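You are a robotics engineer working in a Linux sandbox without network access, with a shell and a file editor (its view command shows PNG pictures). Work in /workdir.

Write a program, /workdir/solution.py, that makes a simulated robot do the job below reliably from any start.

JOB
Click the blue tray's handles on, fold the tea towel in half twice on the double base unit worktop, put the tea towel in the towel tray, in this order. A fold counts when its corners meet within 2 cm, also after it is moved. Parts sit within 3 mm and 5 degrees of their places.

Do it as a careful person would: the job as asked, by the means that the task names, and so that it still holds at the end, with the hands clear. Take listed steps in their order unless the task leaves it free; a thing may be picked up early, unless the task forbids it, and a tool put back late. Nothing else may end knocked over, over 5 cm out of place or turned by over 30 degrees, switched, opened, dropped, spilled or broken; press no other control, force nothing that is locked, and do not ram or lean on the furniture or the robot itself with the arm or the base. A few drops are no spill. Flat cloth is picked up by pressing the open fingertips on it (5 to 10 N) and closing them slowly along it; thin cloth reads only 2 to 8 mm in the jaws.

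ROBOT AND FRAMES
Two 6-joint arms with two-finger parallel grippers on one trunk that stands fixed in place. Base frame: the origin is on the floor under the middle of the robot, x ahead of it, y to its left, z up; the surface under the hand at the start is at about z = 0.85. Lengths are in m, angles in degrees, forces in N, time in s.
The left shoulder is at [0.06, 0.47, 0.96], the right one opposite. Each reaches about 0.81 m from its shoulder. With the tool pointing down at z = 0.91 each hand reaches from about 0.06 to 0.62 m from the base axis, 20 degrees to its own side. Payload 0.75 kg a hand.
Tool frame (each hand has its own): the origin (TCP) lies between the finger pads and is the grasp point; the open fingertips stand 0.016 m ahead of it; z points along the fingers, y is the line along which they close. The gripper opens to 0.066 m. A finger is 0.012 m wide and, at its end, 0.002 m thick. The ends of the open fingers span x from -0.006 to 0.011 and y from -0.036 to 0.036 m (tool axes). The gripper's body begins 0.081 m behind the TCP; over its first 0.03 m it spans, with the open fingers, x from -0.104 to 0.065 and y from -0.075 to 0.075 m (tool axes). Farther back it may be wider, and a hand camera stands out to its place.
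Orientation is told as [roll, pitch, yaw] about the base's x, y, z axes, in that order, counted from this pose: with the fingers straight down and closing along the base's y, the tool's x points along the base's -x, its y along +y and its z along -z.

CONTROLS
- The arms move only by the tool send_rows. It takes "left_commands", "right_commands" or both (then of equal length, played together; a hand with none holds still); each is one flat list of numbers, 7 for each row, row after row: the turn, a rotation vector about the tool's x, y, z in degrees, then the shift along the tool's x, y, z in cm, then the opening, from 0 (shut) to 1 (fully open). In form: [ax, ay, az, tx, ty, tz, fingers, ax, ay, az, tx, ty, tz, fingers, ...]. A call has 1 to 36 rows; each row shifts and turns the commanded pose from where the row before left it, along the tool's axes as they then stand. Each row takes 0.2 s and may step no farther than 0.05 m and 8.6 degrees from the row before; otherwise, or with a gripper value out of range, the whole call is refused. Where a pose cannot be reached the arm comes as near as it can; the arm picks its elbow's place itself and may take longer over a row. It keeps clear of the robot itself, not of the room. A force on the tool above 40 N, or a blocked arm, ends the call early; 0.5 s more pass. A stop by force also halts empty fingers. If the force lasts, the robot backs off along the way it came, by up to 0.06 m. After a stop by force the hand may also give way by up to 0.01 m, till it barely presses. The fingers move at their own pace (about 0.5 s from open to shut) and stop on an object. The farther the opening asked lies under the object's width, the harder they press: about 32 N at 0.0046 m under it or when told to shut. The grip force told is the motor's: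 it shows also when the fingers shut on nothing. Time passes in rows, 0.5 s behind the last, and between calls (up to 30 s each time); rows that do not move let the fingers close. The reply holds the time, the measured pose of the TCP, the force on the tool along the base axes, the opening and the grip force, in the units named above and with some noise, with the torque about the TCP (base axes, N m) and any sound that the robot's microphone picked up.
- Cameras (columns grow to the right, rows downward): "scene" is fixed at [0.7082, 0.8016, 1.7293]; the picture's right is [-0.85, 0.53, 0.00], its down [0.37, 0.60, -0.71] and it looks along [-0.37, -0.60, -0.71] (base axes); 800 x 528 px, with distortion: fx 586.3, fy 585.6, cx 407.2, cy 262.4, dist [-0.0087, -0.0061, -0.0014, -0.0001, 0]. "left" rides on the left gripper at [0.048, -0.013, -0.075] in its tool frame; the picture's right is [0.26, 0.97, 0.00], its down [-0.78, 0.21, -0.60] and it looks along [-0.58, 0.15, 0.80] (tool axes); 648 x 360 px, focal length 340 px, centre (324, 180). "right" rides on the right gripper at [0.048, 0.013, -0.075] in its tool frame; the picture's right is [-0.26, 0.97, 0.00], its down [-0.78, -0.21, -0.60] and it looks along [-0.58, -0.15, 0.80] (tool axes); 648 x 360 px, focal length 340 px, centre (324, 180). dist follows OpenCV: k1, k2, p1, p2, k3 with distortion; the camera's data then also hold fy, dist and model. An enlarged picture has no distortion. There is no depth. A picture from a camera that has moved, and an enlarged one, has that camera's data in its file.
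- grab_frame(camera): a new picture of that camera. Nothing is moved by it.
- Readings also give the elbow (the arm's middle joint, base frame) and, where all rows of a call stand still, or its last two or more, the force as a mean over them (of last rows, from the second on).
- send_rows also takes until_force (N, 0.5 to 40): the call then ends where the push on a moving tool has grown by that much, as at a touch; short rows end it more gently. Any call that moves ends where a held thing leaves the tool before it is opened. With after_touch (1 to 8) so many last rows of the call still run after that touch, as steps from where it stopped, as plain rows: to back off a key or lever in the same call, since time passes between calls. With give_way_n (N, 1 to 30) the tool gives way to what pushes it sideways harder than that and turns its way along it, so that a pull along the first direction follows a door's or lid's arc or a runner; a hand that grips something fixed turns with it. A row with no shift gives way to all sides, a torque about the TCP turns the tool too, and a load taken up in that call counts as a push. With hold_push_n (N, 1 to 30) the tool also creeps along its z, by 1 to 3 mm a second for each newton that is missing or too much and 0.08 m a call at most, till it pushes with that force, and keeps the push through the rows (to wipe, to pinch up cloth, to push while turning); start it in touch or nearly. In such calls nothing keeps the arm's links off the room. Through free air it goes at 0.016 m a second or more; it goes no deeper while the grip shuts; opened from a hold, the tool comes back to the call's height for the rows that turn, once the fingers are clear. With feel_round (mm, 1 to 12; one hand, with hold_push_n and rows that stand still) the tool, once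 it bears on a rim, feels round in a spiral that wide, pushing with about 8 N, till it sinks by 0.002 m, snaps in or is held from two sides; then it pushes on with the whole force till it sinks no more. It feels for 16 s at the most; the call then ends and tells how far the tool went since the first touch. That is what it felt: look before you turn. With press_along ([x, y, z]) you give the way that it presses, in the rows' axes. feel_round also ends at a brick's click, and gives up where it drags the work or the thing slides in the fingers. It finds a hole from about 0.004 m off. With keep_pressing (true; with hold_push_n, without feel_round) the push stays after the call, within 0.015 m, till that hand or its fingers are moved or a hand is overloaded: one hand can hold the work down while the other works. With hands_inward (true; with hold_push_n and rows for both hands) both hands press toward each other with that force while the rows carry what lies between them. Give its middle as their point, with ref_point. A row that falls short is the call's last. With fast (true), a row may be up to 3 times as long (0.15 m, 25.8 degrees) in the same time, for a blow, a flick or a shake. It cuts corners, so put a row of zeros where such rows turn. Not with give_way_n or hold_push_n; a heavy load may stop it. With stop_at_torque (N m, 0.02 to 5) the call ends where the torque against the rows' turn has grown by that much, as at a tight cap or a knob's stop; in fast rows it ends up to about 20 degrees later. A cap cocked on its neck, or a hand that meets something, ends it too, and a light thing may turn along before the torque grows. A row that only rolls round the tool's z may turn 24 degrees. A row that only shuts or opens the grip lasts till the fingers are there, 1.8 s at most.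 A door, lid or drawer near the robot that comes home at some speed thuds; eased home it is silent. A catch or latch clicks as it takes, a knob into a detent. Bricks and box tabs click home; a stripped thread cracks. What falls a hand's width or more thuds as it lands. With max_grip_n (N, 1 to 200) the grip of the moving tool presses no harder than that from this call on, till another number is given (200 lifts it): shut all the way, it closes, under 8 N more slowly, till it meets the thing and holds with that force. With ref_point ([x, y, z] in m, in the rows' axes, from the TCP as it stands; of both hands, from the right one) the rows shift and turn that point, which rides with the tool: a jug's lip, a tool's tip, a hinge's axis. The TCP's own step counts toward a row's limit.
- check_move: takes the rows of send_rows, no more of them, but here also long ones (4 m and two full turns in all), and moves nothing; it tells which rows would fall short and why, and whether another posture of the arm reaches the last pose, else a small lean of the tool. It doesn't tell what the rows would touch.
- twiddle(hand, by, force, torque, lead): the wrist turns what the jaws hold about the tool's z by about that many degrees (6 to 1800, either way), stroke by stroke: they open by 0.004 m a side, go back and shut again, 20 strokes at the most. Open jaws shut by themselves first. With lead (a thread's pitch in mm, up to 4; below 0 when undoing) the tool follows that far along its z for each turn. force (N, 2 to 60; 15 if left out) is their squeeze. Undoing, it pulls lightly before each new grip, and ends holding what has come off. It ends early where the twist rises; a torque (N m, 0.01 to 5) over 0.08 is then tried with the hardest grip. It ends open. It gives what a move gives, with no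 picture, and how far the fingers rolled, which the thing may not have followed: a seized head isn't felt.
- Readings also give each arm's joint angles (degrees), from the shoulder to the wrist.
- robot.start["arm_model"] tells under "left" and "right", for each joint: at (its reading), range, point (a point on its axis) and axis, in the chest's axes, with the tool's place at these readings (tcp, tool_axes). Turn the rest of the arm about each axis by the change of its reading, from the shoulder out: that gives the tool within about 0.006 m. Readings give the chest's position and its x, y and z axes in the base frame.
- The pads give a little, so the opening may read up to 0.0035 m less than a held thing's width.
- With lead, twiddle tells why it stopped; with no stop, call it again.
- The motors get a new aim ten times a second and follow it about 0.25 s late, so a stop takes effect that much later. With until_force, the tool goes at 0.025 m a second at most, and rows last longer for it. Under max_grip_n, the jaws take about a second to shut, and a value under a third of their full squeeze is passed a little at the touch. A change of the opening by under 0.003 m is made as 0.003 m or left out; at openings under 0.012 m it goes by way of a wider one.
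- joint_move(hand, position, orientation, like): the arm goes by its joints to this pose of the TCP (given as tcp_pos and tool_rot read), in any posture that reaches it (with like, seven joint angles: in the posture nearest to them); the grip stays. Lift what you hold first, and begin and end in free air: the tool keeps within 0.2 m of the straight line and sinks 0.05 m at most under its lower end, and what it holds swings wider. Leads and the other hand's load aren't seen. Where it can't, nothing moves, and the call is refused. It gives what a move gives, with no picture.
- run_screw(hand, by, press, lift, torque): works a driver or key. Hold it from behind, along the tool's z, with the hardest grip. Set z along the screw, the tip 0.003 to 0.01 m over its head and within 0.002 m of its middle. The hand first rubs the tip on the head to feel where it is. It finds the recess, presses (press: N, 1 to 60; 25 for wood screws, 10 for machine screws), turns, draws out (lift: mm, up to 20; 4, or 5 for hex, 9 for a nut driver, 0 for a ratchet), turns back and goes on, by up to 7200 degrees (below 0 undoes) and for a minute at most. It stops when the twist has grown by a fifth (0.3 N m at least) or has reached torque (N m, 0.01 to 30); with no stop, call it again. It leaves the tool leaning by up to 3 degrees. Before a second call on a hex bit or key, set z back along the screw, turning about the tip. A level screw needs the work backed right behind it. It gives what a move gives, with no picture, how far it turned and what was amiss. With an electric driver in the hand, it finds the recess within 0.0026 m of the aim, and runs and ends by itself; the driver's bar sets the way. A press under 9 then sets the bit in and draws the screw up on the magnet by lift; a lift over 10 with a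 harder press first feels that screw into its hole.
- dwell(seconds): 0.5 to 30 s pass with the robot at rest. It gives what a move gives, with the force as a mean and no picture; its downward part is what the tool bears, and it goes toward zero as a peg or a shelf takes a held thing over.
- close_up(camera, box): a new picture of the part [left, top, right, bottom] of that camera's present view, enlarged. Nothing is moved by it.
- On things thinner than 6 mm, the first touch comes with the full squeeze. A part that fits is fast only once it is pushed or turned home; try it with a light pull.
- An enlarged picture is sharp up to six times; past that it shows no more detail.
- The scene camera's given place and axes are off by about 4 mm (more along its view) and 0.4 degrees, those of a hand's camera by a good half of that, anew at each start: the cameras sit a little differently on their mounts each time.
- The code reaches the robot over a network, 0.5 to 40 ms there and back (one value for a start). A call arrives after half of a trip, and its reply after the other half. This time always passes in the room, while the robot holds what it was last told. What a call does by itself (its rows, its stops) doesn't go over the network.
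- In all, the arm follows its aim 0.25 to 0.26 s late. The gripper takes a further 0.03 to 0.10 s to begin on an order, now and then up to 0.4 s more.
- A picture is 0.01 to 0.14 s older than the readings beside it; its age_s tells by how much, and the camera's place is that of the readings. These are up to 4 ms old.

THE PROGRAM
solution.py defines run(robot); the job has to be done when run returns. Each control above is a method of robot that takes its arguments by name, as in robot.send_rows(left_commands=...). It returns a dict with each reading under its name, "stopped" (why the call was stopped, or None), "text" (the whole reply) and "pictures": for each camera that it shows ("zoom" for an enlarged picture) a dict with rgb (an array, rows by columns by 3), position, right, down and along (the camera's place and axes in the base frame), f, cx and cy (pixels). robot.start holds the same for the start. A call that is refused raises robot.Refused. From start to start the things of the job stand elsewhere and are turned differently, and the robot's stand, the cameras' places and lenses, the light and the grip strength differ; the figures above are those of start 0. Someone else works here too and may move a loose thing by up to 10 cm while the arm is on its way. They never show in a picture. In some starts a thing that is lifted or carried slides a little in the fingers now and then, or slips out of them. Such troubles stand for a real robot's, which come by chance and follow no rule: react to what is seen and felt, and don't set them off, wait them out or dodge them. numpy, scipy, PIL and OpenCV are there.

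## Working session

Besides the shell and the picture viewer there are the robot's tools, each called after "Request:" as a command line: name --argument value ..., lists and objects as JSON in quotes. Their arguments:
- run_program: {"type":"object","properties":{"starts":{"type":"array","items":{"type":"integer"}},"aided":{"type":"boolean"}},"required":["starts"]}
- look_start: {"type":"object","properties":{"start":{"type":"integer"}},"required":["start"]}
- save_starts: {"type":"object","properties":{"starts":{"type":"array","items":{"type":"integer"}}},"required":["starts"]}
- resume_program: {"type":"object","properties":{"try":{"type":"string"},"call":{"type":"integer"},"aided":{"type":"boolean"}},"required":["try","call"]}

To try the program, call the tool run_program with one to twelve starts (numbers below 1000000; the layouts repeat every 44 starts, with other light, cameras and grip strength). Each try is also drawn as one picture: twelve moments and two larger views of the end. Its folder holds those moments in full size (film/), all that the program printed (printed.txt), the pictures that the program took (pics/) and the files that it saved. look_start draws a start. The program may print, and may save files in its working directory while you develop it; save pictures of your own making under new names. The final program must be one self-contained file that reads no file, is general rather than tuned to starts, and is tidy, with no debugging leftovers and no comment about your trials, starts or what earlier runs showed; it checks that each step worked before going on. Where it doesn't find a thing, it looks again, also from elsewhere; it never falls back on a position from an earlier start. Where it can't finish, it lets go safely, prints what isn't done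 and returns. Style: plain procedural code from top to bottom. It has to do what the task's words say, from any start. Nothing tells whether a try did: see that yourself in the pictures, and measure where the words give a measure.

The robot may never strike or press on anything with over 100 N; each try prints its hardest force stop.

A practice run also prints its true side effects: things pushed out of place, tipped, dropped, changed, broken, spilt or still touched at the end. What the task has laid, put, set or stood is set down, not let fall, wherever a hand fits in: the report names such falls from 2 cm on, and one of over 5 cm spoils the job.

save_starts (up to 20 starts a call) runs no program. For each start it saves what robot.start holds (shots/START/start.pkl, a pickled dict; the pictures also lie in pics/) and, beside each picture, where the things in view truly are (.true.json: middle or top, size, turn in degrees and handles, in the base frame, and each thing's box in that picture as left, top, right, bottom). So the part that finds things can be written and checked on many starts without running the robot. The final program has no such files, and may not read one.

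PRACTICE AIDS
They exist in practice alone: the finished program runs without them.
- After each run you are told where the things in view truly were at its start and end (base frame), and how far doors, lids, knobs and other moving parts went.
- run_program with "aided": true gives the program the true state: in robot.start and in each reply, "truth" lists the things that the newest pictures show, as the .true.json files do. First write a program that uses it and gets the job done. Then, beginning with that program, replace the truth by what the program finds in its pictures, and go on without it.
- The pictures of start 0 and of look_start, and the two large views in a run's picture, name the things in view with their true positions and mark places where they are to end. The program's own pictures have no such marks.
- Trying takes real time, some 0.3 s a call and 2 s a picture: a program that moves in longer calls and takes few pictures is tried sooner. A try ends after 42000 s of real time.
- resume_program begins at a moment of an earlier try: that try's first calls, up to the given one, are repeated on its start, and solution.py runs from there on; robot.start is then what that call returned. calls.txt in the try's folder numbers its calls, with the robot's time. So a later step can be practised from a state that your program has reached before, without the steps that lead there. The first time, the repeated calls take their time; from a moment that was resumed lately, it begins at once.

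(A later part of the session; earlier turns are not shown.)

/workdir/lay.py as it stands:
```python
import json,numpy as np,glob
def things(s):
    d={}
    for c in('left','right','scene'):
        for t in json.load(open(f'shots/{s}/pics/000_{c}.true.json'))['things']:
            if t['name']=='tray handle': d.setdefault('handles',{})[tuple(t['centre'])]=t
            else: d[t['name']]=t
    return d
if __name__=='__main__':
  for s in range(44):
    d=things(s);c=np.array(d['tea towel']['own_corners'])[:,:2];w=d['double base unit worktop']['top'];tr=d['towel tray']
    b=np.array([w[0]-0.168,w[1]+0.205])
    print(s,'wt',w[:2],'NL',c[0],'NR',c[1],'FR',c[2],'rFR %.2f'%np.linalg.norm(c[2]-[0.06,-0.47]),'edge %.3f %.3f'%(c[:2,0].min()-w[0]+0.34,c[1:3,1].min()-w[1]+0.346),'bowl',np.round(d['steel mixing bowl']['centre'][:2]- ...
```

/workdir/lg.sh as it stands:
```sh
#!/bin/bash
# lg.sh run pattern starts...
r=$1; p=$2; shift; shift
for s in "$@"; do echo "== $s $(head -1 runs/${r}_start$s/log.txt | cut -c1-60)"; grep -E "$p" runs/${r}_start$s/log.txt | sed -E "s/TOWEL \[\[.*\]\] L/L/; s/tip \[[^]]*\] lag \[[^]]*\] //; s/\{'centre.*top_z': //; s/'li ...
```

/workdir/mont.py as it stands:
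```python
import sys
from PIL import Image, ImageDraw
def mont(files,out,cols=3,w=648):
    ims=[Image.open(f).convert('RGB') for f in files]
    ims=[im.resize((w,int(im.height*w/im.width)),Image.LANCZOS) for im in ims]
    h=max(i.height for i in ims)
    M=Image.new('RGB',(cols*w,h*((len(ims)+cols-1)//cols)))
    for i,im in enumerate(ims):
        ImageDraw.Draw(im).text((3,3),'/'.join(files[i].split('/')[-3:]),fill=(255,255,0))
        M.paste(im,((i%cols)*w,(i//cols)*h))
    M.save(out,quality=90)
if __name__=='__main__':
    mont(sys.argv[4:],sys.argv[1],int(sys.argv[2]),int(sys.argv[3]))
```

```bash
cd /workdir && ./lg.sh 013 "LEVEL|shut|FOLD|RESYNC|pinched|down. TOWEL" 0 44 88 132 176 220 264 308; ls runs/013_start0 runs/013_start0/pics | head -80
```

```text
== 0 0.0 -6 30 90 35 -8 30
6.2 LEVEL left roll -1.09 z0 0.8525
6.2 LEVEL right roll -0.32 z0 0.8561
10.9 shut left roll -0.75 F [0.9, 1.1, 10.6] T [-0.02, -0.04, 0.0] w 0.0023 16.8 
10.9 shut right roll -0.63 F [5.9, 1.8, 10.9] T [-0.01, 0.07, 0.04] w 0.0018 16.1 
10.9 pinched L [279. -34.  -4.] R [284.  -3.  -3.] max 466 0.862, 1.0}
17.6 down1 L [ 37. -34.  -2.] R [30.  9.  6.] max 364 0.868, 0.45}
23.5 FOLD1 L [ 36. -41.   9.] R [48.  9. 20.] max 365 0.874, 0.45}
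29.1 LEVEL left roll -0.43 z0 0.8521
33.4 shut left roll -0.26 F [-0.5, 0.7, 11.5] T [0.05, -0.02, 0.03] w 0.0047 17.2 
33.4 pinched2 L [ 13. -49.  16.] R [47.  8. 20.] max 366 0.875, 0.43}
38.2 down2 L [ -4. -71.   0.] R [46.  1. 13.] max 109 0.893, 0.23}
44.0 FOLD2 L [ -2. -72.  -4.] R [45.  0. 13.] max 109 0.894, 0.23}
== 44 0.0 10 35 90 35 10 35
6.1 LEVEL left roll -1.13 z0 0.8527
6.1 LEVEL right roll -0.07 z0 0.8563
11.1 shut left roll -0.94 F [7.5, -0.6, 10.6] T [0.12, 0.03, -0.1] w 0.002 17.8 
11.1 shut right roll -0.16 F [5.2, 2.4, 10.9] T [-0.05, 0.0, -0.01] w 0.0 17.7 
11.1 pinched L [283. -33.  -4.] R [289. -13.  -1.] max 476 0.861, 1.0}
17.8 down1 L [ 90. -31.   7.] R [244. 124.  -1.] max 402 0.872, 0.66}
28.9 FOLD1 L [ 71. -34.  20.] R [256. 120.  -2.] max 407 0.875, 0.67}
35.1 LEVEL left roll -0.84 z0 0.8520
39.6 shut left roll -0.69 F [-3.1, 3.6, 13.1] T [-0.01, -0.07, -0.05] w 0.0025 18.7 
39.6 pinched2 L [ 50. -52.  24.] R [256. 116.  -2.] max 391 0.878, 0.66}
44.3 down2 L [ 16. -85. -14.] R [258. 114.  -2.] max 282 0.887, 0.42}
47.0    RESYNC left None [-0.0001 -0.0005 -0.008 ] 0.8 left hand out of reach, approached as far as the arm can: row 8 (row 8: the
50.0 FOLD2 L [ 27. -80. -19.] R [258. 114.  -2.] max 282 0.889, 0.42}
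== 88 0.0 -6 42 90 35 -8 42
6.2 LEVEL left roll -1.09 z0 0.8526
6.2 LEVEL right roll -0.12 z0 0.8564
10.7 shut left roll -0.84 F [4.5, -1.9, 11.4] T [-0.19, 0.2, -0.06] w 0.013 0.0 
10.7 shut right roll -0.16 F [5.5, 1.2, 9.1] T [0.06, 0.04, 0.01] w 0.0122 0.1 
10.7 pinched L [278. -29.  -4.] R [281.  13.  -3.] max 457 0.868, 1.0}
17.4 down1 L [ 51. -40.   0.] R [30. 20.  3.] max 360 0.878, 0.43}
28.6 FOLD1 L [ 50. -46.  -2.] R [51. 18. 13.] max 365 0.876, 0.44}
34.4 LEVEL left roll -0.50 z0 0.8522
38.9 shut left roll -0.26 F [0.5, 1.7, 9.8] T [0.02, -0.02, 0.02] w 0.013 0.5 
38.9 pinched2 L [ 31. -57.   9.] R [51. 18. 13.] max 364 0.885, 0.42}
44.0 down2 L [ 24. -60.  -2.] R [50. 17. 14.] max 115 0.892, 0.23}
49.7 FOLD2 L [ 37. -66.   5.] R [51. 11. 11.] max 100 0.897, 0.23}
== 132 0.0 8 42 90 35 8 42
6.1 LEVEL left roll -1.23 z0 0.8525
6.1 LEVEL right roll -0.24 z0 0.8563
10.5 shut left roll -0.84 F [4.0, -0.4, 12.5] T [0.0, 0.07, -0.01] w 0.0025 25.0 
10.5 shut right roll -0.47 F [5.9, 2.5, 12.3] T [-0.03, -0.02, -0.01] w 0.0 9.8 
10.5 pinched L [277. -34.  -4.] R [284.  -5.  -3.] max 468 0.865, 1.0}
16.9 down1 L [113. -37.   5.] R [235. 123.  -1.] max 410 0.875, 0.66}
22.6 FOLD1 L [107. -28.  28.] R [244. 135.  -2.] max 400 0.878, 0.66}
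29.0 LEVEL left roll -0.50 z0 0.8521
33.9 shut left roll -0.35 F [-1.5, 1.4, 11.5] T [0.09, -0.01, 0.08] w 0.0037 19.3 
33.9 pinched2 L [ 92. -44.  11.] R [247. 127.  -2.] max 390 0.883, 0.64}
38.5 down2 L [ 40. -89.  -3.] R [254. 115.  -2.] max 279 0.891, 0.39}
44.2 FOLD2 L [  50. -104.  -10.] R [253. 115.  -2.] max 278 0.892, 0.39}
== 176 0.0 -6 30 0 20 -8 22
6.5 LEVEL left roll -0.79 z0 0.8525
6.5 LEVEL right roll -0.14 z0 0.8562
10.8 shut left roll -0.47 F [5.8, -1.7, 11.0] T [0.01, 0.11, -0.07] w 0.0022 23.1 
10.8 shut right roll -0.16 F [3.0, 1.8, 9.4] T [0.04, -0.06, -0.1] w 0.0016 23.4 
10.8 pinched L [282. -30.  -4.] R [283.   0.  -3.] max 466 0.862, 1.0}
15.8 down1 L [ 44. -20.  -2.] R [21.  4.  3.] max 363 0.871, 0.43}
20.2 FOLD1 L [ 44. -15.  -1.] R [33. -2.  3.] max 367 0.869, 0.44}
25.6 LEVEL left roll 0.13 z0 0.8526
30.1 shut left roll 0.6 F [-2.2, 4.1, 12.3] T [0.01, 0.05, -0.04] w 0.0019 23.3 
30.1 pinched2 L [ 48. -19.   0.] R [34. -1.  1.] max 370 0.871, 0.44}
34.7 down2 L [ 109. -135.   10.] R [32. -2.  4.] max 174 0.905, 0.27}
40.4 FOLD2 L [ 108. -133.   14.] R [32. -2.  4.] max 172 0.898, 0.27}
== 220 0.0 10 35 0 20 -8 36
6.1 LEVEL left roll -1.01 z0 0.8526
6.1 LEVEL right roll -0.08 z0 0.8563
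10.8 shut left roll -0.47 F [3.5, 0.3, 10.8] T [0.05, -0.12, -0.07] w 0.0019 20.6 
10.8 shut right roll -0.16 F [6.8, 3.5, 9.1] T [-0.02, 0.03, 0.06] w 0.0 25.9 
10.8 pinched L [280. -34.   2.] R [285. -12.  -3.] max 474 0.859, 1.0}
15.8 down1 L [ 93. -12.   3.] R [245. 123.   1.] max 410 0.874, 0.67}
19.9 FOLD1 L [87.  1. -1.] R [252. 124.  -2.] max 404 0.873, 0.67}
26.3 LEVEL left roll -0.88 z0 0.8525
30.6 shut left roll -1.03 F [0.3, 2.4, 12.3] T [-0.1, -0.01, 0.04] w 0.0084 0.8 
30.6 pinched2 L [ 72. -10.  11.] R [253. 120.  -2.] max 398 0.879, 0.66}
35.5 down2 L [ -6. -70.   7.] R [255. 118.  -2.] max 281 0.892, 0.43}
41.0 FOLD2 L [ 17. -78.  15.] R [255. 117.  -2.] max 281 0.886, 0.43}
== 264 0.0 -6 30 45 50 -8 30
6.1 LEVEL left roll -1.34 z0 0.8526
6.1 LEVEL right roll -0.29 z0 0.8562
10.5 shut left roll -1.03 F [3.8, -0.8, 9.9] T [0.01, -0.04, 0.0] w 0.0024 17.4 
10.5 shut right roll -0.55 F [2.4, 0.2, 10.0] T [0.09, -0.03, -0.01] w 0.0018 12.6 
10.5 pinched L [282. -29.  -4.] R [283.   0.  -3.] max 467 0.862, 1.0}
16.7 down1 L [ 34. -29.   0.] R [30. 11.  8.] max 363 0.867, 0.43}
21.5 FOLD1 L [ 43. -30.  -1.] R [43. -5.  8.] max 369 0.871, 0.44}
27.0 LEVEL left roll -0.58 z0 0.8524
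31.7 shut left roll -0.35 F [-0.4, 2.0, 11.1] T [0.1, 0.0, 0.06] w 0.0026 32.7 
31.7 pinched2 L [ 18. -31.   5.] R [43. -2.  8.] max 366 0.876, 0.41}
36.3 down2 L [ -6. -73.  14.] R [42. -3.  8.] max 105 0.892, 0.22}
42.1 FOLD2 L [  8. -86.   7.] R [43. -6.  2.] max 88 0.89, 0.22}
== 308 0.0 -6 22 90 35 -8 50
6.2 LEVEL left roll -1.30 z0 0.8527
6.2 LEVEL right roll -0.19 z0 0.8560
10.8 shut left roll -1.13 F [3.5, -1.2, 11.2] T [0.01, -0.05, 0.01] w 0.0017 32.8 
10.8 shut right roll -0.08 F [7.1, 4.1, 8.0] T [-0.01, 0.0, -0.06] w 0.0017 17.6 
10.8 pinched L [290. -19.  -4.] R [282.  -4.  -3.] max 472 0.859, 1.0}
13.6    RESYNC left stopped in row 9 (right hand): the held thing left the tool; the commanded pose is now the measured one [ 0.02
13.6    RESYNC right stopped in row 9 (right hand): the held thing left the tool; the commanded pose is now the measured one [ 0.0
17.5 down1 L [ 87. -26.   4.] R [101.  22.   1.] max 387 0.885, 0.59}
23.2 FOLD1 L [107. -21.   6.] R [101.  22.   1.] max 388 0.871, 0.65}
29.2 LEVEL left roll -0.01 z0 0.8520
34.2 shut left roll -0.09 F [-0.6, 0.8, 7.0] T [-0.16, -0.02, 0.11] w 0.0209 0.6 
34.2 pinched2 L [ 97. -49.  19.] R [102.  21.   2.] max 380 0.887, 0.61}
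39.4 down2 L [ 33. -65.  24.] R [104.  19.   2.] max 145 0.903, 0.33}
45.1 FOLD2 L [ 57. -97.  -7.] R [104.  20.   1.] max 141 0.883, 0.33}
runs/013_start0:
calls.txt
film
film.png
log.txt
pics
printed.txt
solution.py

runs/013_start0/pics:
000_left.json
000_left.png
000_right.json
000_right.png
000_scene.json
000_scene.png
008_left.json
008_left.png
009_right.json
009_right.png
012_left.json
012_left.png
013_right.json
013_right.png
014_zoom.json
014_zoom.png
016_zoom.json
016_zoom.png
020_zoom.json
020_zoom.png
024_zoom.json
024_zoom.png
032_left.json
032_left.png
034_left.json
034_left.png
035_zoom.json
035_zoom.png
038_zoom.json
038_zoom.png
041_zoom.json
041_zoom.png
045_zoom.json
045_zoom.png
```

```bash
cd /workdir && python3 mont.py v/a.jpg 4 450 runs/013_start176/pics/*zoom.png runs/013_start264/pics/*zoom.png && python3 mont.py v/b.jpg 3 600 runs/013_start176/pics/0[0-9][1-9]_left.png runs/013_start176/pics/0[0-9][1-9]_right.png runs/013_start176/pics/0[1-9]0_left.png 2>/dev/null; ls runs/013_start176/pics
```

```text
000_left.json
000_left.png
000_right.json
000_right.png
000_scene.json
000_scene.png
008_left.json
008_left.png
009_right.json
009_right.png
012_left.json
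012_left.png
013_right.json
013_right.png
014_zoom.json
014_zoom.png
016_zoom.json
016_zoom.png
019_zoom.json
019_zoom.png
023_zoom.json
023_zoom.png
031_left.json
031_left.png
034_left.json
034_left.png
035_zoom.json
035_zoom.png
037_zoom.json
037_zoom.png
040_zoom.json
040_zoom.png
044_zoom.json
044_zoom.png
```

View /workdir/v/a.jpg

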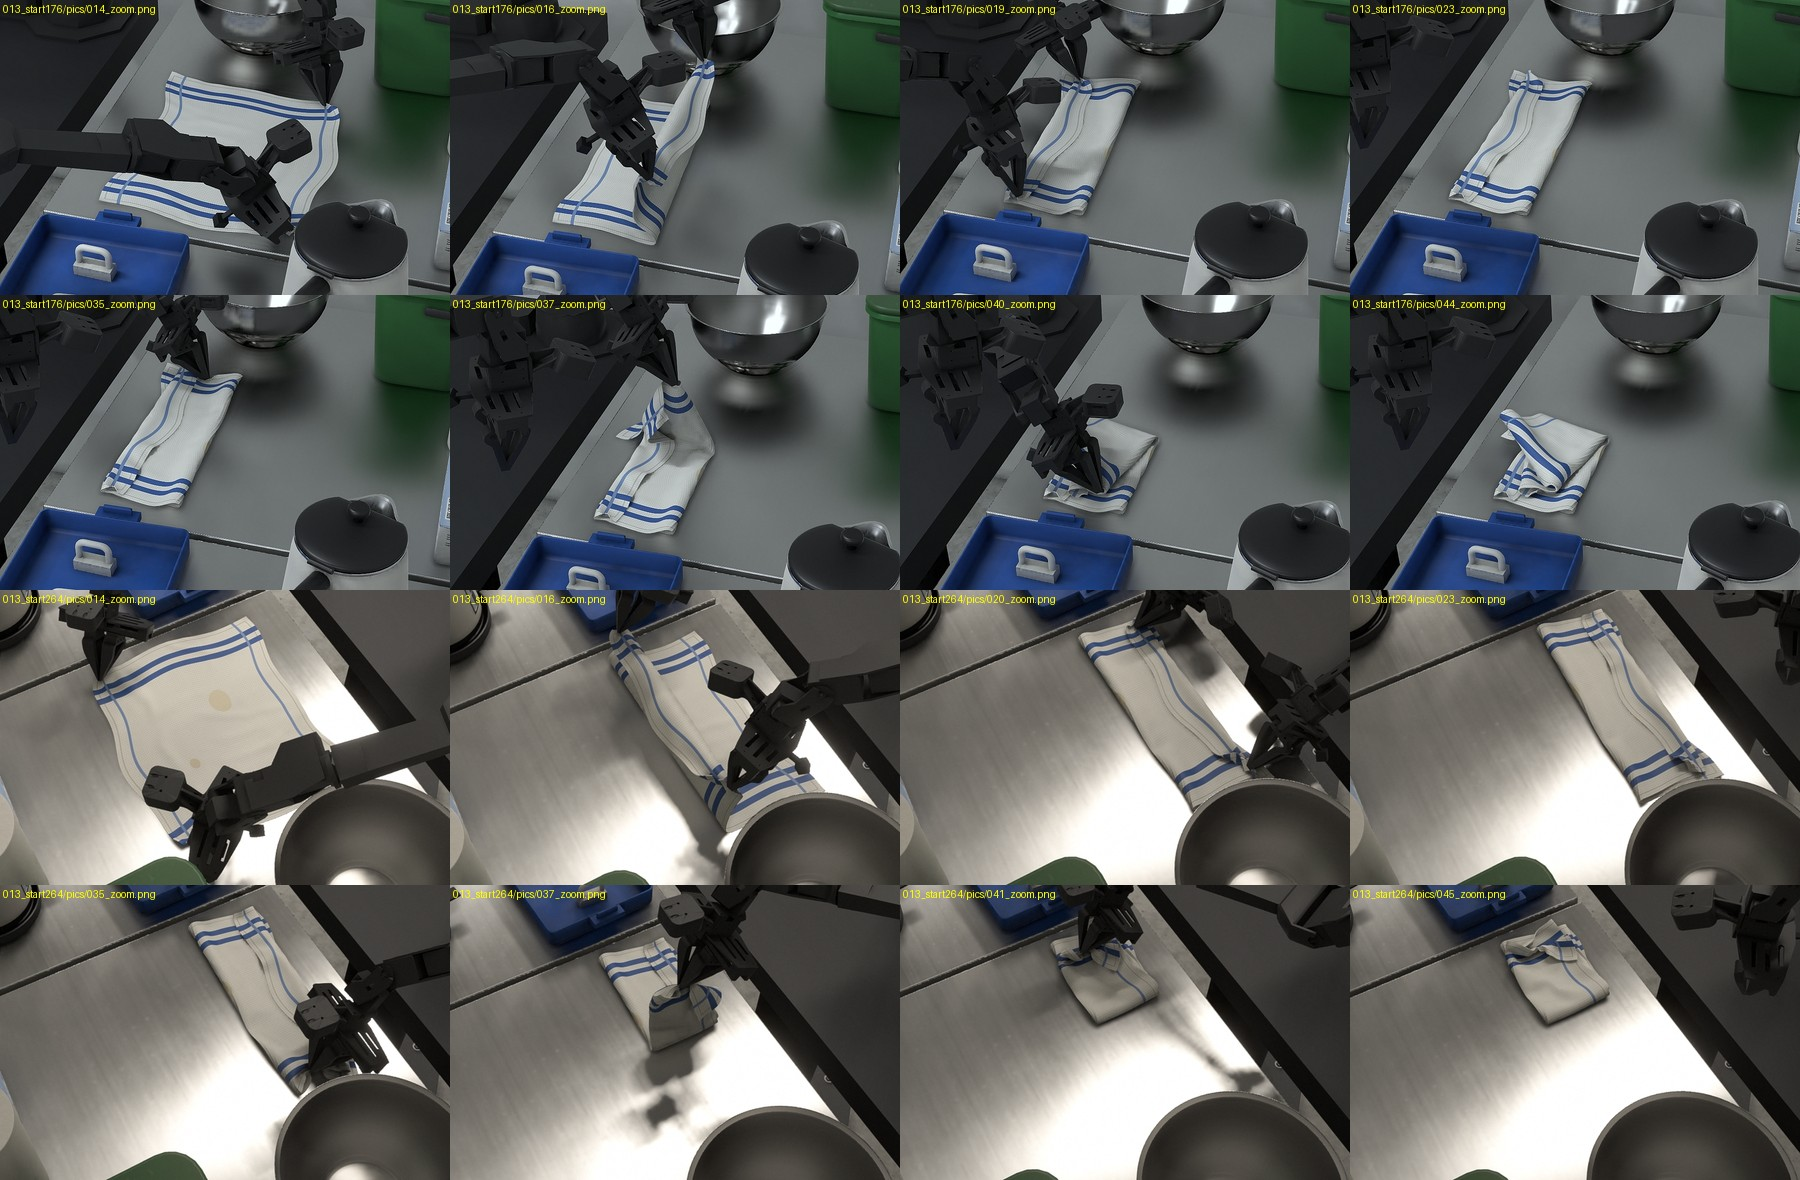

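```bash
cd /workdir && ls runs | sed 's/_start.*//' | uniq -c; f=$(ls -d runs/012_start*|head -1); sed -n '/^def unit/,$p' $f/solution.py; cat dry.py; python3 mont.py v/b.jpg 4 450 runs/013_start176/pics/0{08_left,12_left,09_right,13_right}.png runs/013_start88/pics/0{08_left,12_left,09_right,13_right}.png runs/013_start44/pics/0{08_left,12_left,09_right,13_right}.png
```

```text
      1 004
      1 005
      1 006
      1 007
      2 008
      3 009
      6 010
      1 011
      8 012
      8 013
"""Kinematic dry run: no physics, checks reach and row limits."""
import pickle,sys,os,json,numpy as np,importlib
from scipy.spatial.transform import Rotation as Rot
import lay
class Refused(Exception): pass
class Dry:
    Refused=Refused
    def __init__(s,start,S):
        s.S=S;s.start=pickle.load(open(f'/workdir/shots/{start%44}/start.pkl','rb'));os.chdir('/workdir');s.start['truth']=list(v for k,v in lay.things(start%44).items() if k!='handles')+list(lay.things(start%44).get('handles',{}).values())
        s.r={k:v for k,v in s.start.items() if k not in('pictures',)};s.r['stopped']=None;s.r['text']='';s.n=0
    def send_rows(s,**k):
        S=s.S;s.n+=1;s.r['text']=''
        for h in S.HANDS:
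            if h+'_commands' not in k: continue
            p=np.array(s.r[h+'_tcp_pos']);R=Rot.from_euler('xyz',s.r[h+'_tool_rot'],degrees=True).as_matrix()@S.DOWN;q=s.r[h+'_joint angles']
            rows=np.reshape(k[h+'_commands'],(-1,7));assert len(rows)<=36
            for i,row in enumerate(rows):
                if np.linalg.norm(row[:3])>8.6 or np.linalg.norm(row[3:6])>5 or not 0<=row[6]<=1: print('ROW LIMIT',s.n,h,row)
                p=p+R@row[3:6]/100;R=R@Rot.from_rotvec(row[:3],degrees=True).as_matrix()
                q2=S.inverse(h,p,R,q)
                if q2 is None or q2[3]>168: print('UNREACHABLE call',s.n,h,'row',i,p.round(3),None if q2 is None else q2.round(0))
                else: q=q2
            s.r[h+'_tcp_pos']=list(p);s.r[h+'_tool_rot']=list(Rot.from_matrix(R@S.DOWN).as_euler('xyz',degrees=True));s.r[h+'_joint angles']=list(q)
        s.r['time']+=0.5+0.2*len(rows)
        return dict(s.r)
    def grab_frame(s,**k): return dict(s.r,pictures=s.start['pictures'])
    def close_up(s,**k): return dict(s.r,pictures=s.start['pictures'])
if __name__=='__main__':
    for st in map(int,sys.argv[1:]):
        import solution;importlib.reload(solution);rb=Dry(st,solution)
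        os.makedirs(f'/tmp/d_start{st}',exist_ok=True);os.chdir(f'/tmp/d_start{st}');print('--',st);solution.run(rb);print('calls',rb.n,'t',rb.r['time'])
```

View /workdir/v/b.jpg

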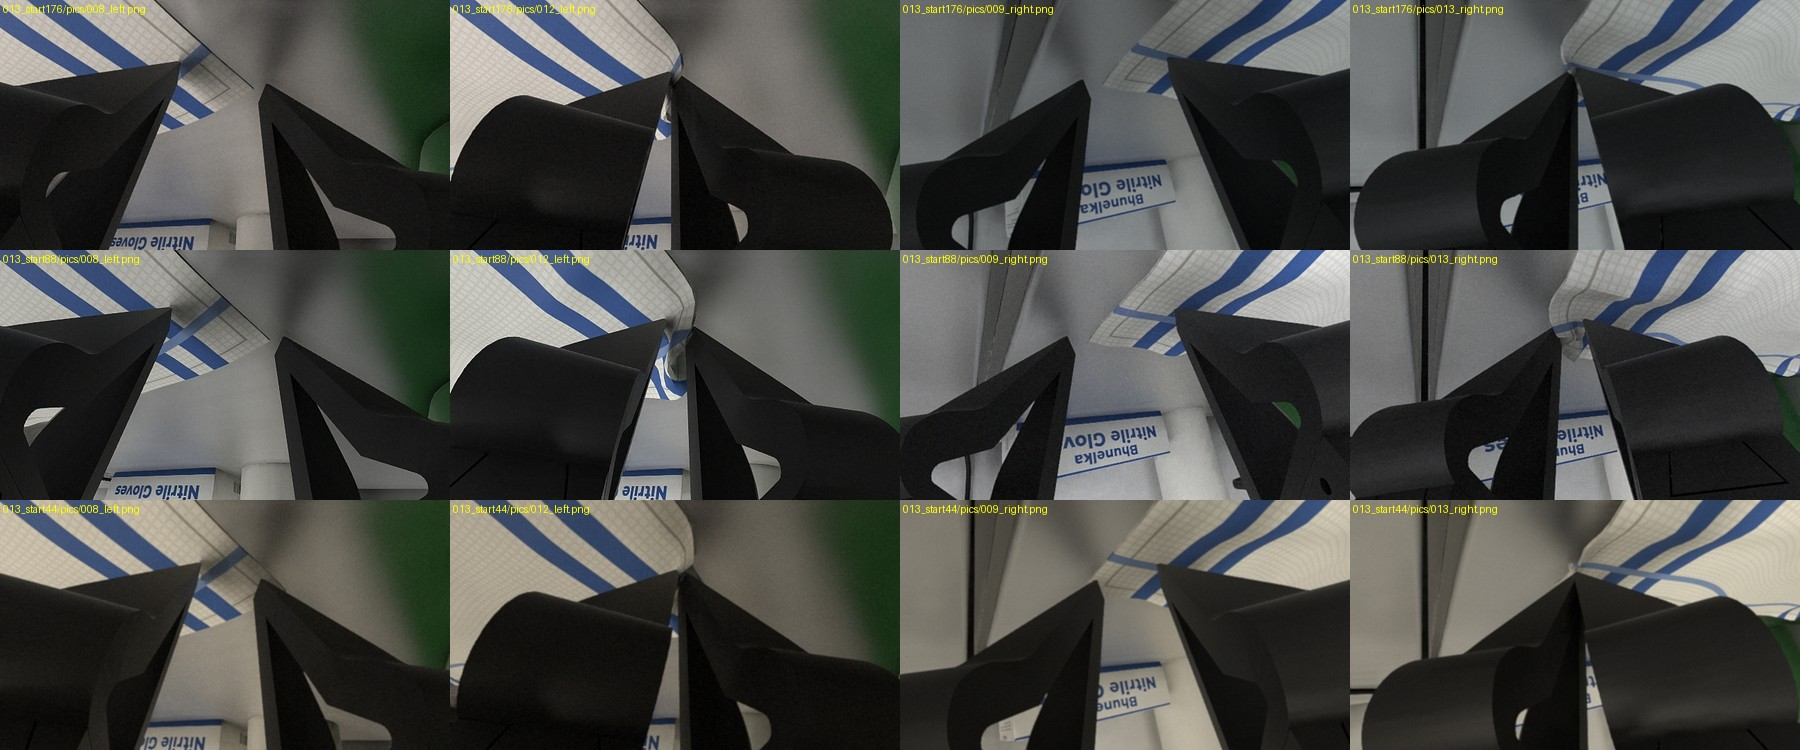

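```bash
cd /workdir; f=$(ls -d runs/012_start*|head -1); sed -n '/^def pinch/,$p' $f/solution.py; cat runs/013_start44/log.txt | head -20 | cut -c1-260
```

```text
def pinch(robot, spots, lev, width, mode, force=7):
    g = width / JAW; hands = list(spots)
    T = {h: (np.r_[P[:2], lev[h][1]], rolled(R, lev[h][0])) for h, (P, R) in spots.items()}
    move(robot, {h: (*at_tip(P + 0.035 * UP, R), g) for h, (P, R) in T.items()}, {h: at_tip(P + 0.022 * UP, R) for h, (P, R) in T.items()}, {h: at_tip(P + 0.010 * UP, R) for h, (P, R) in T.items()})
    show('hover', hands)
    lag = {h: (aim[h][0] - pose(h)[0], aim[h][1] @ pose(h)[1].T) for h in hands}
    move(robot, {h: pressed(h, at_tip(P, R)[0] + lag[h][0], lag[h][1] @ R, force) for h, (P, R) in T.items()}, step=0.012)
    show('press', hands); log('want', {h: T[h][0] for h in hands})
    if mode == 'A':
        gs = list(np.linspace(width, 0.013, int((width - 0.013) / 0.005) + 1)[1:] / JAW) + [0., 0.]
        play(robot, {h: [(*aim[h], x) for x in gs] for h in hands}, max_grip_n=200)
    elif mode == 'B':
        play(robot, {h: [(*aim[h], 0.)] for h in hands}, max_grip_n=20)
    elif mode == 'C':
        play(robot, {h: [(*aim[h], 0.)] for h in hands}, max_grip_n=6)
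        play(robot, {h: [(*aim[h], 0.)] for h in hands}, max_grip_n=25)
    show('shut', hands)
    return T


def frame(c):
    A, B = (c[0] + c[3]) / 2, (c[1] + c[2]) / 2
    A[2] = B[2] = TOP
    u = (A - B) / np.linalg.norm(A - B)
    return A, B, u, np.cross(u, UP), np.degrees(np.arctan2(u[1], u[0]))


def release(robot, hands, g):
    move(robot, {h: (*aim[h], g) for h in hands}, {h: (aim[h][0] + 0.06 * UP, aim[h][1], g) for h in hands}, step=0.02)


def park(robot):
    move(robot, {'left': at_tip([0.25, 0.28, 1.08], lean(-40, 0)), 'right': at_tip([0.28, -0.22, 1.05], lean(40, 0))})


def run(robot):
    begin(robot); v = variant() % 8
    kind, width, mode, slide = [('M', .04, 'A', 0), ('M', .04, 'B', 0), ('M', .025, 'C', 0), ('M', .025, 'B', 3), ('M', .055, 'A', 1.5), ('Z', .03, 'A', 0), ('Z', .03, 'B', 0), ('Z', .022, 'C', 0)][v]
    log(kind, width, mode, slide)
    c = np.array(truth('tea towel')[0]['own_corners']); mid = c.mean(0)
    A, B, u, n, yaw = frame(c)
    if kind == 'M':
        spots = {'left': (A - 0.05 * u, lean(yaw - 180, -8)), 'right': (B + 0.05 * u, lean(yaw, 30))}
        probe = spots
    else:
        spots = {'left': (c[0] * [1, 1, 0] + TOP * UP + 0.025 * (n - u), lean(yaw - 115, 25)), 'right': (c[1] * [1, 1, 0] + TOP * UP + 0.025 * (n + u), lean(yaw - 45, 30))}
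        probe = {'left': (spots['left'][0] + 0.02 * n - 0.03 * u, spots['left'][1]), 'right': (spots['right'][0] + 0.02 * n + 0.02 * u, spots['right'][1])}
    move(robot, {h: at_tip(P + 0.15 * UP, R) for h, (P, R) in probe.items()})
    lev = level(robot, probe)
    snap(robot, 'probed', mid)
    T = pinch(robot, spots, lev, width, mode)
    snap(robot, 'pinched', mid)
    def leg(x, z, d=None): return {h: at_tip(P + n * x + z * UP + (d[h] if d else 0), R) for h, (P, R) in T.items()}
    if kind == 'M':
        x0 = 0.31 - mid[0]
        move(robot, leg(0, 0.04), leg(x0 / 2, 0.14), leg(x0, 0.17), step=0.03); show('up'); snap(robot, 'up', mid + 0.08 * UP)
        move(robot, leg(x0 + 0.03, 0.14), leg(x0 + 0.15, 0.02), leg(x0 + 0.21, 0.010), step=0.025); show('down'); snap(robot, 'down', mid)
        side = 1
    else:
        move(robot, leg(0, 0.05), leg(0.04, 0.2), leg(-0.01, 0.30), step=0.04); show('up'); snap(robot, 'up', mid + 0.1 * UP)
        move(robot, leg(0.0, 0.275), leg(0.07, 0.20), leg(0.15, 0.135), step=0.03); c1 = snap(robot, 'half', mid)
        d = {'left': (c1[3] - c[0]) * [1, 1, 0], 'right': (c1[2] - c[1]) * [1, 1, 0]}
        move(robot, leg(0.10, 0.11, d), leg(0.05, 0.08, d), leg(0.01, 0.04, d), leg(0, 0.025, d), step=0.025)
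        c1 = snap(robot, 'near', mid)
        for h in HANDS: robot.grab_frame(camera=h)
        move(robot, leg(0, 0.002, d), step=0.012); show('down'); snap(robot, 'down', mid)
        side = 1
    release(robot, HANDS, 0.35); park(robot)
    c = snap(robot, 'FOLD1', mid)
    if slide:
        for k in range(2):
            d = (c[3] - c[0]) * [1, 1, 0]
            if k or np.linalg.norm(d) < 0.01: d = np.array([-0.015, 0., 0.])
            P = c[0] * [1, 1, 0] + TOP * UP + 0.035 * (n - u) + 0.002 * UP; R = lean(-30, 15); h = 'left'
            move(robot, {h: (*at_tip(P + 0.05 * UP, R), 0.)}, {h: at_tip(P + 0.012 * UP, R)}, step=0.03)
            lag = aim[h][0] - pose(h)[0]; show('hover', [h])
            move(robot, {h: pressed(h, *at_tip(P + lag, R), slide)}, step=0.01); show('press', [h])
            move(robot, {h: (aim[h][0] + d, aim[h][1])}, step=0.006); show('slid', [h]); log('by', d)
            move(robot, {h: (aim[h][0] + 0.06 * UP, aim[h][1])}, step=0.03)
            c = snap(robot, 'SLID', mid)
    A, B, u, n, yaw = frame(c)
    P = (A + B) / 2 + side * n * 0.072 + 0.001 * UP; h = 'left'
    spots = {h: (P, lean(yaw - 90, 15))}
    move(robot, {h: at_tip(P + 0.1 * UP, spots[h][1])})
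    lev = level(robot, spots)
    T = pinch(robot, spots, lev, max(width, 0.03), mode)
    snap(robot, 'pinched2', P)
    P, R = T[h]
    def leg(y, z): return {h: at_tip(P + u * y + z * UP - 0.03 * n * min(1, z / 0.1), R)}
    move(robot, leg(0, 0.05), leg(0.04, 0.17), leg(0.11, 0.205), step=0.03); show('up2', [h]); snap(robot, 'up2', P + 0.08 * UP)
    move(robot, leg(0.08, 0.175), leg(-0.07, 0.025), leg(-0.14, 0.012), step=0.025); show('down2', [h]); snap(robot, 'down2', P)
    release(robot, [h], 0.4); park(robot)
    snap(robot, 'FOLD2', P, 250)
0.0 10 35 90 35 10 35
5.2 probe left tip [0.5912 0.263  0.8558] lag [ -4.6   1.5 -11.5] roll 4.2 F [2.6, -0.8, 11.2] T [-0.14, 0.41, -0.14] w 0.0659 0.0 
5.2 probe right tip [ 0.5948 -0.0681  0.8593] lag [ -3.3  -2.8 -19. ] roll 4.89 F [-6.2, -4.2, 12.0] T [-0.42, 0.01, -0.28] w 0.0655 0.0 
6.1 probe left tip [0.5881 0.2614 0.855 ] lag [ -1.5   3.2 -10.6] roll -5.14 F [-4.3, 1.5, 7.5] T [0.19, -0.22, 0.03] w 0.066 0.0 
6.1 probe right tip [ 0.5959 -0.0646  0.859 ] lag [ -4.5  -6.  -18.5] roll -4.51 F [1.7, 1.7, 9.8] T [0.25, 0.36, 0.1] w 0.066 0.1 
6.1 LEVEL left roll -1.13 z0 0.8527
6.1 LEVEL right roll -0.07 z0 0.8563
9.0 press left tip [0.5901 0.2629 0.8532] lag [ -4.2   3.7 -14.5] roll -1.5 F [1.8, -0.4, 11.1] T [0.07, 0.12, 0.04] w 0.0248 0.1 
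9.0 press right tip [ 0.5934 -0.0665  0.8574] lag [ -2.4  -7.2 -18.9] roll -0.16 F [-2.9, -1.9, 8.8] T [-0.11, 0.01, 0.01] w 0.0246 0.0 
9.0 want {'left': array([0.5903, 0.2639, 0.8527]), 'right': array([ 0.5949, -0.0683,  0.8563])}
11.1 shut left tip [0.5868 0.259  0.8533] lag [ -9.4  -1.4 -14.6] roll -0.94 F [7.5, -0.6, 10.6] T [0.12, 0.03, -0.1] w 0.002 17.8 
11.1 shut right tip [ 0.5953 -0.0668  0.8573] lag [-13.1   1.9 -18.7] roll -0.16 F [5.2, 2.4, 10.9] T [-0.05, 0.0, -0.01] w 0.0 17.7 
11.1 pinched TOWEL [[0.313, 0.298, 0.855], [0.315, -0.066, 0.854], [0.604, -0.079, 0.853], [0.596, 0.265, 0.851]] L [283. -33.  -4.] R [289. -13.  -1.] max 476 {'centre': [0.473, 0.102, 0.851], 'top_z': 0.861, 'lies_open': 1.0}
14.1 mid1 TOWEL [[0.269, 0.294, 0.855], [0.342, -0.063, 0.854], [0.628, 0.008, 0.852], [0.477, 0.269, 0.95]] L [208. -25.  95.] R [286.  71.  -2.] max 459 {'centre': [0.448, 0.13, 0.864], 'top_z': 0.965, 'lies_open': 0.82}
17.8 down1 left tip [0.3398 0.272  0.8572] lag [-2.3  2.8 -7.9] roll 25.12 F [0.3, 0.5, 6.6] T [0.05, -0.02, 0.06] w 0.0022 17.4 
17.8 down1 right tip [ 0.3416 -0.0411  0.8584] lag [-4.5 -0.4 -8.9] roll -24.62 F [0.2, -0.7, 5.9] T [-0.08, 0.03, 0.01] w 0.0 18.2 
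17.8 want {'left': array([0.3381, 0.2736, 0.856 ]), 'right': array([ 0.3394, -0.0409,  0.856 ])}
17.8 down1 TOWEL [[0.262, 0.295, 0.855], [0.348, -0.059, 0.853], [0.592, 0.065, 0.852], [0.352, 0.264, 0.862]] L [ 90. -31.   7.] R [244. 124.  -1.] max 402 {'centre': [0.414, 0.141, 0.855], 'top_z': 0.872, 'lies_open': 0.66}
28.9 FOLD1 TOWEL [[0.256, 0.29, 0.855], [0.331, -0.067, 0.854], [0.587, 0.053, 0.852], [0.327, 0.256, 0.875]] L [ 71. -34.  20.] R [256. 120.  -2.] max 407 {'centre': [0.407, 0.132, 0.854], 'top_z': 0.875, 'lies_open': 0.67}
34.2 probe left tip [0.3805 0.2402 0.8548] lag [-2.8  3.9 -9.9] roll 3.91 F [-1.4, 0.8, 9.7] T [-0.12, -0.05, -0.02] w 0.0652 0.2 
```

```bash
cd /workdir && for s in 176 264; do grep -E "TOWEL" runs/013_start$s/log.txt | sed -E "s/ L \[.*//" | head -4; done; for s in $(ls -d runs/012_start* | sed 's/.*start//' | sort -n | tail -3); do echo $s; grep -E "TOWEL" runs/012_start$s/log.txt | sed -E "s/ L \[.*//" | head -7; done; python3 mont.py v/a.jpg 4 450 $(ls runs/012_start220/pics/*zoom.png | head -8) $(ls runs/012_start264/pics/*zoom.png | head -8)
```

```text
10.8 pinched TOWEL [[0.312, 0.288, 0.855], [0.32, -0.076, 0.854], [0.603, -0.076, 0.851], [0.594, 0.258, 0.851]]
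12.8 mid1 TOWEL [[0.3, 0.288, 0.855], [0.326, -0.075, 0.854], [0.473, -0.07, 0.945], [0.467, 0.264, 0.95]]
15.8 down1 TOWEL [[0.296, 0.287, 0.855], [0.327, -0.075, 0.851], [0.348, -0.071, 0.854], [0.34, 0.267, 0.853]]
20.2 FOLD1 TOWEL [[0.297, 0.289, 0.855], [0.318, -0.072, 0.852], [0.351, -0.074, 0.855], [0.341, 0.274, 0.854]]
10.5 pinched TOWEL [[0.31, 0.288, 0.855], [0.319, -0.076, 0.854], [0.602, -0.076, 0.851], [0.592, 0.259, 0.851]]
13.1 mid1 TOWEL [[0.304, 0.288, 0.855], [0.323, -0.075, 0.854], [0.477, -0.075, 0.946], [0.467, 0.26, 0.952]]
16.7 down1 TOWEL [[0.305, 0.287, 0.855], [0.325, -0.075, 0.853], [0.355, -0.064, 0.861], [0.339, 0.258, 0.855]]
21.5 FOLD1 TOWEL [[0.303, 0.284, 0.855], [0.301, -0.078, 0.853], [0.344, -0.083, 0.861], [0.346, 0.254, 0.854]]
220
5.8 probed TOWEL [[0.304, 0.29, 0.855], [0.313, -0.073, 0.854], [0.611, -0.084, 0.852], [0.605, 0.28, 0.851]]
15.3 pinched TOWEL [[0.291, 0.264, 0.853], [0.331, -0.091, 0.858], [0.609, -0.083, 0.852], [0.583, 0.281, 0.851]]
17.7 up TOWEL [[0.223, -0.04, 0.846], [0.319, -0.081, 1.128], [0.278, -0.03, 0.882], [0.451, 0.101, 0.851]]
20.1 half TOWEL [[0.219, -0.039, 0.833], [0.475, -0.085, 0.969], [0.32, -0.053, 0.853], [0.451, 0.1, 0.851]]
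23.9 near TOWEL [[0.22, -0.037, 0.83], [0.357, -0.072, 0.872], [0.32, -0.054, 0.852], [0.451, 0.1, 0.851]]
24.9 down TOWEL [[0.219, -0.037, 0.831], [0.353, -0.064, 0.876], [0.32, -0.054, 0.852], [0.451, 0.1, 0.851]]
28.9 FOLD1 TOWEL [[0.219, -0.043, 0.826], [0.353, -0.073, 0.874], [0.319, -0.062, 0.852], [0.446, 0.098, 0.851]]
264
5.7 probed TOWEL [[0.305, 0.29, 0.855], [0.312, -0.072, 0.854], [0.611, -0.084, 0.852], [0.605, 0.28, 0.851]]
10.2 pinched TOWEL [[0.292, 0.263, 0.856], [0.323, -0.089, 0.857], [0.609, -0.084, 0.852], [0.584, 0.28, 0.851]]
12.6 up TOWEL [[0.285, 0.271, 1.144], [0.299, -0.073, 1.125], [0.322, -0.075, 0.872], [0.307, 0.282, 0.894]]
14.9 half TOWEL [[0.441, 0.267, 0.97], [0.455, -0.073, 0.971], [0.347, -0.081, 0.853], [0.38, 0.281, 0.853]]
17.2 near TOWEL [[0.37, 0.256, 0.868], [0.361, -0.094, 0.858], [0.326, -0.085, 0.853], [0.395, 0.272, 0.853]]
18.2 down TOWEL [[0.372, 0.257, 0.852], [0.361, -0.093, 0.855], [0.328, -0.087, 0.853], [0.396, 0.271, 0.852]]
22.0 FOLD1 TOWEL [[0.357, 0.25, 0.855], [0.361, -0.097, 0.855], [0.327, -0.088, 0.853], [0.396, 0.269, 0.853]]
308
5.9 probed TOWEL [[0.305, 0.289, 0.855], [0.312, -0.072, 0.854], [0.611, -0.084, 0.852], [0.605, 0.28, 0.851]]
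14.7 pinched TOWEL [[0.29, 0.261, 0.854], [0.34, -0.094, 0.861], [0.617, -0.083, 0.852], [0.584, 0.28, 0.851]]
17.0 up TOWEL [[0.28, 0.243, 0.855], [0.327, -0.107, 0.854], [0.623, -0.084, 0.852], [0.576, 0.277, 0.851]]
19.6 half TOWEL [[0.28, 0.243, 0.855], [0.327, -0.107, 0.854], [0.623, -0.084, 0.852], [0.576, 0.277, 0.851]]
21.2 near TOWEL [[0.28, 0.243, 0.855], [0.327, -0.107, 0.854], [0.623, -0.084, 0.852], [0.576, 0.277, 0.851]]
22.5 down TOWEL [[0.28, 0.243, 0.855], [0.327, -0.107, 0.854], [0.623, -0.084, 0.852], [0.576, 0.277, 0.851]]
26.2 FOLD1 TOWEL [[0.28, 0.243, 0.855], [0.327, -0.107, 0.854], [0.623, -0.084, 0.852], [0.576, 0.277, 0.851]]
```

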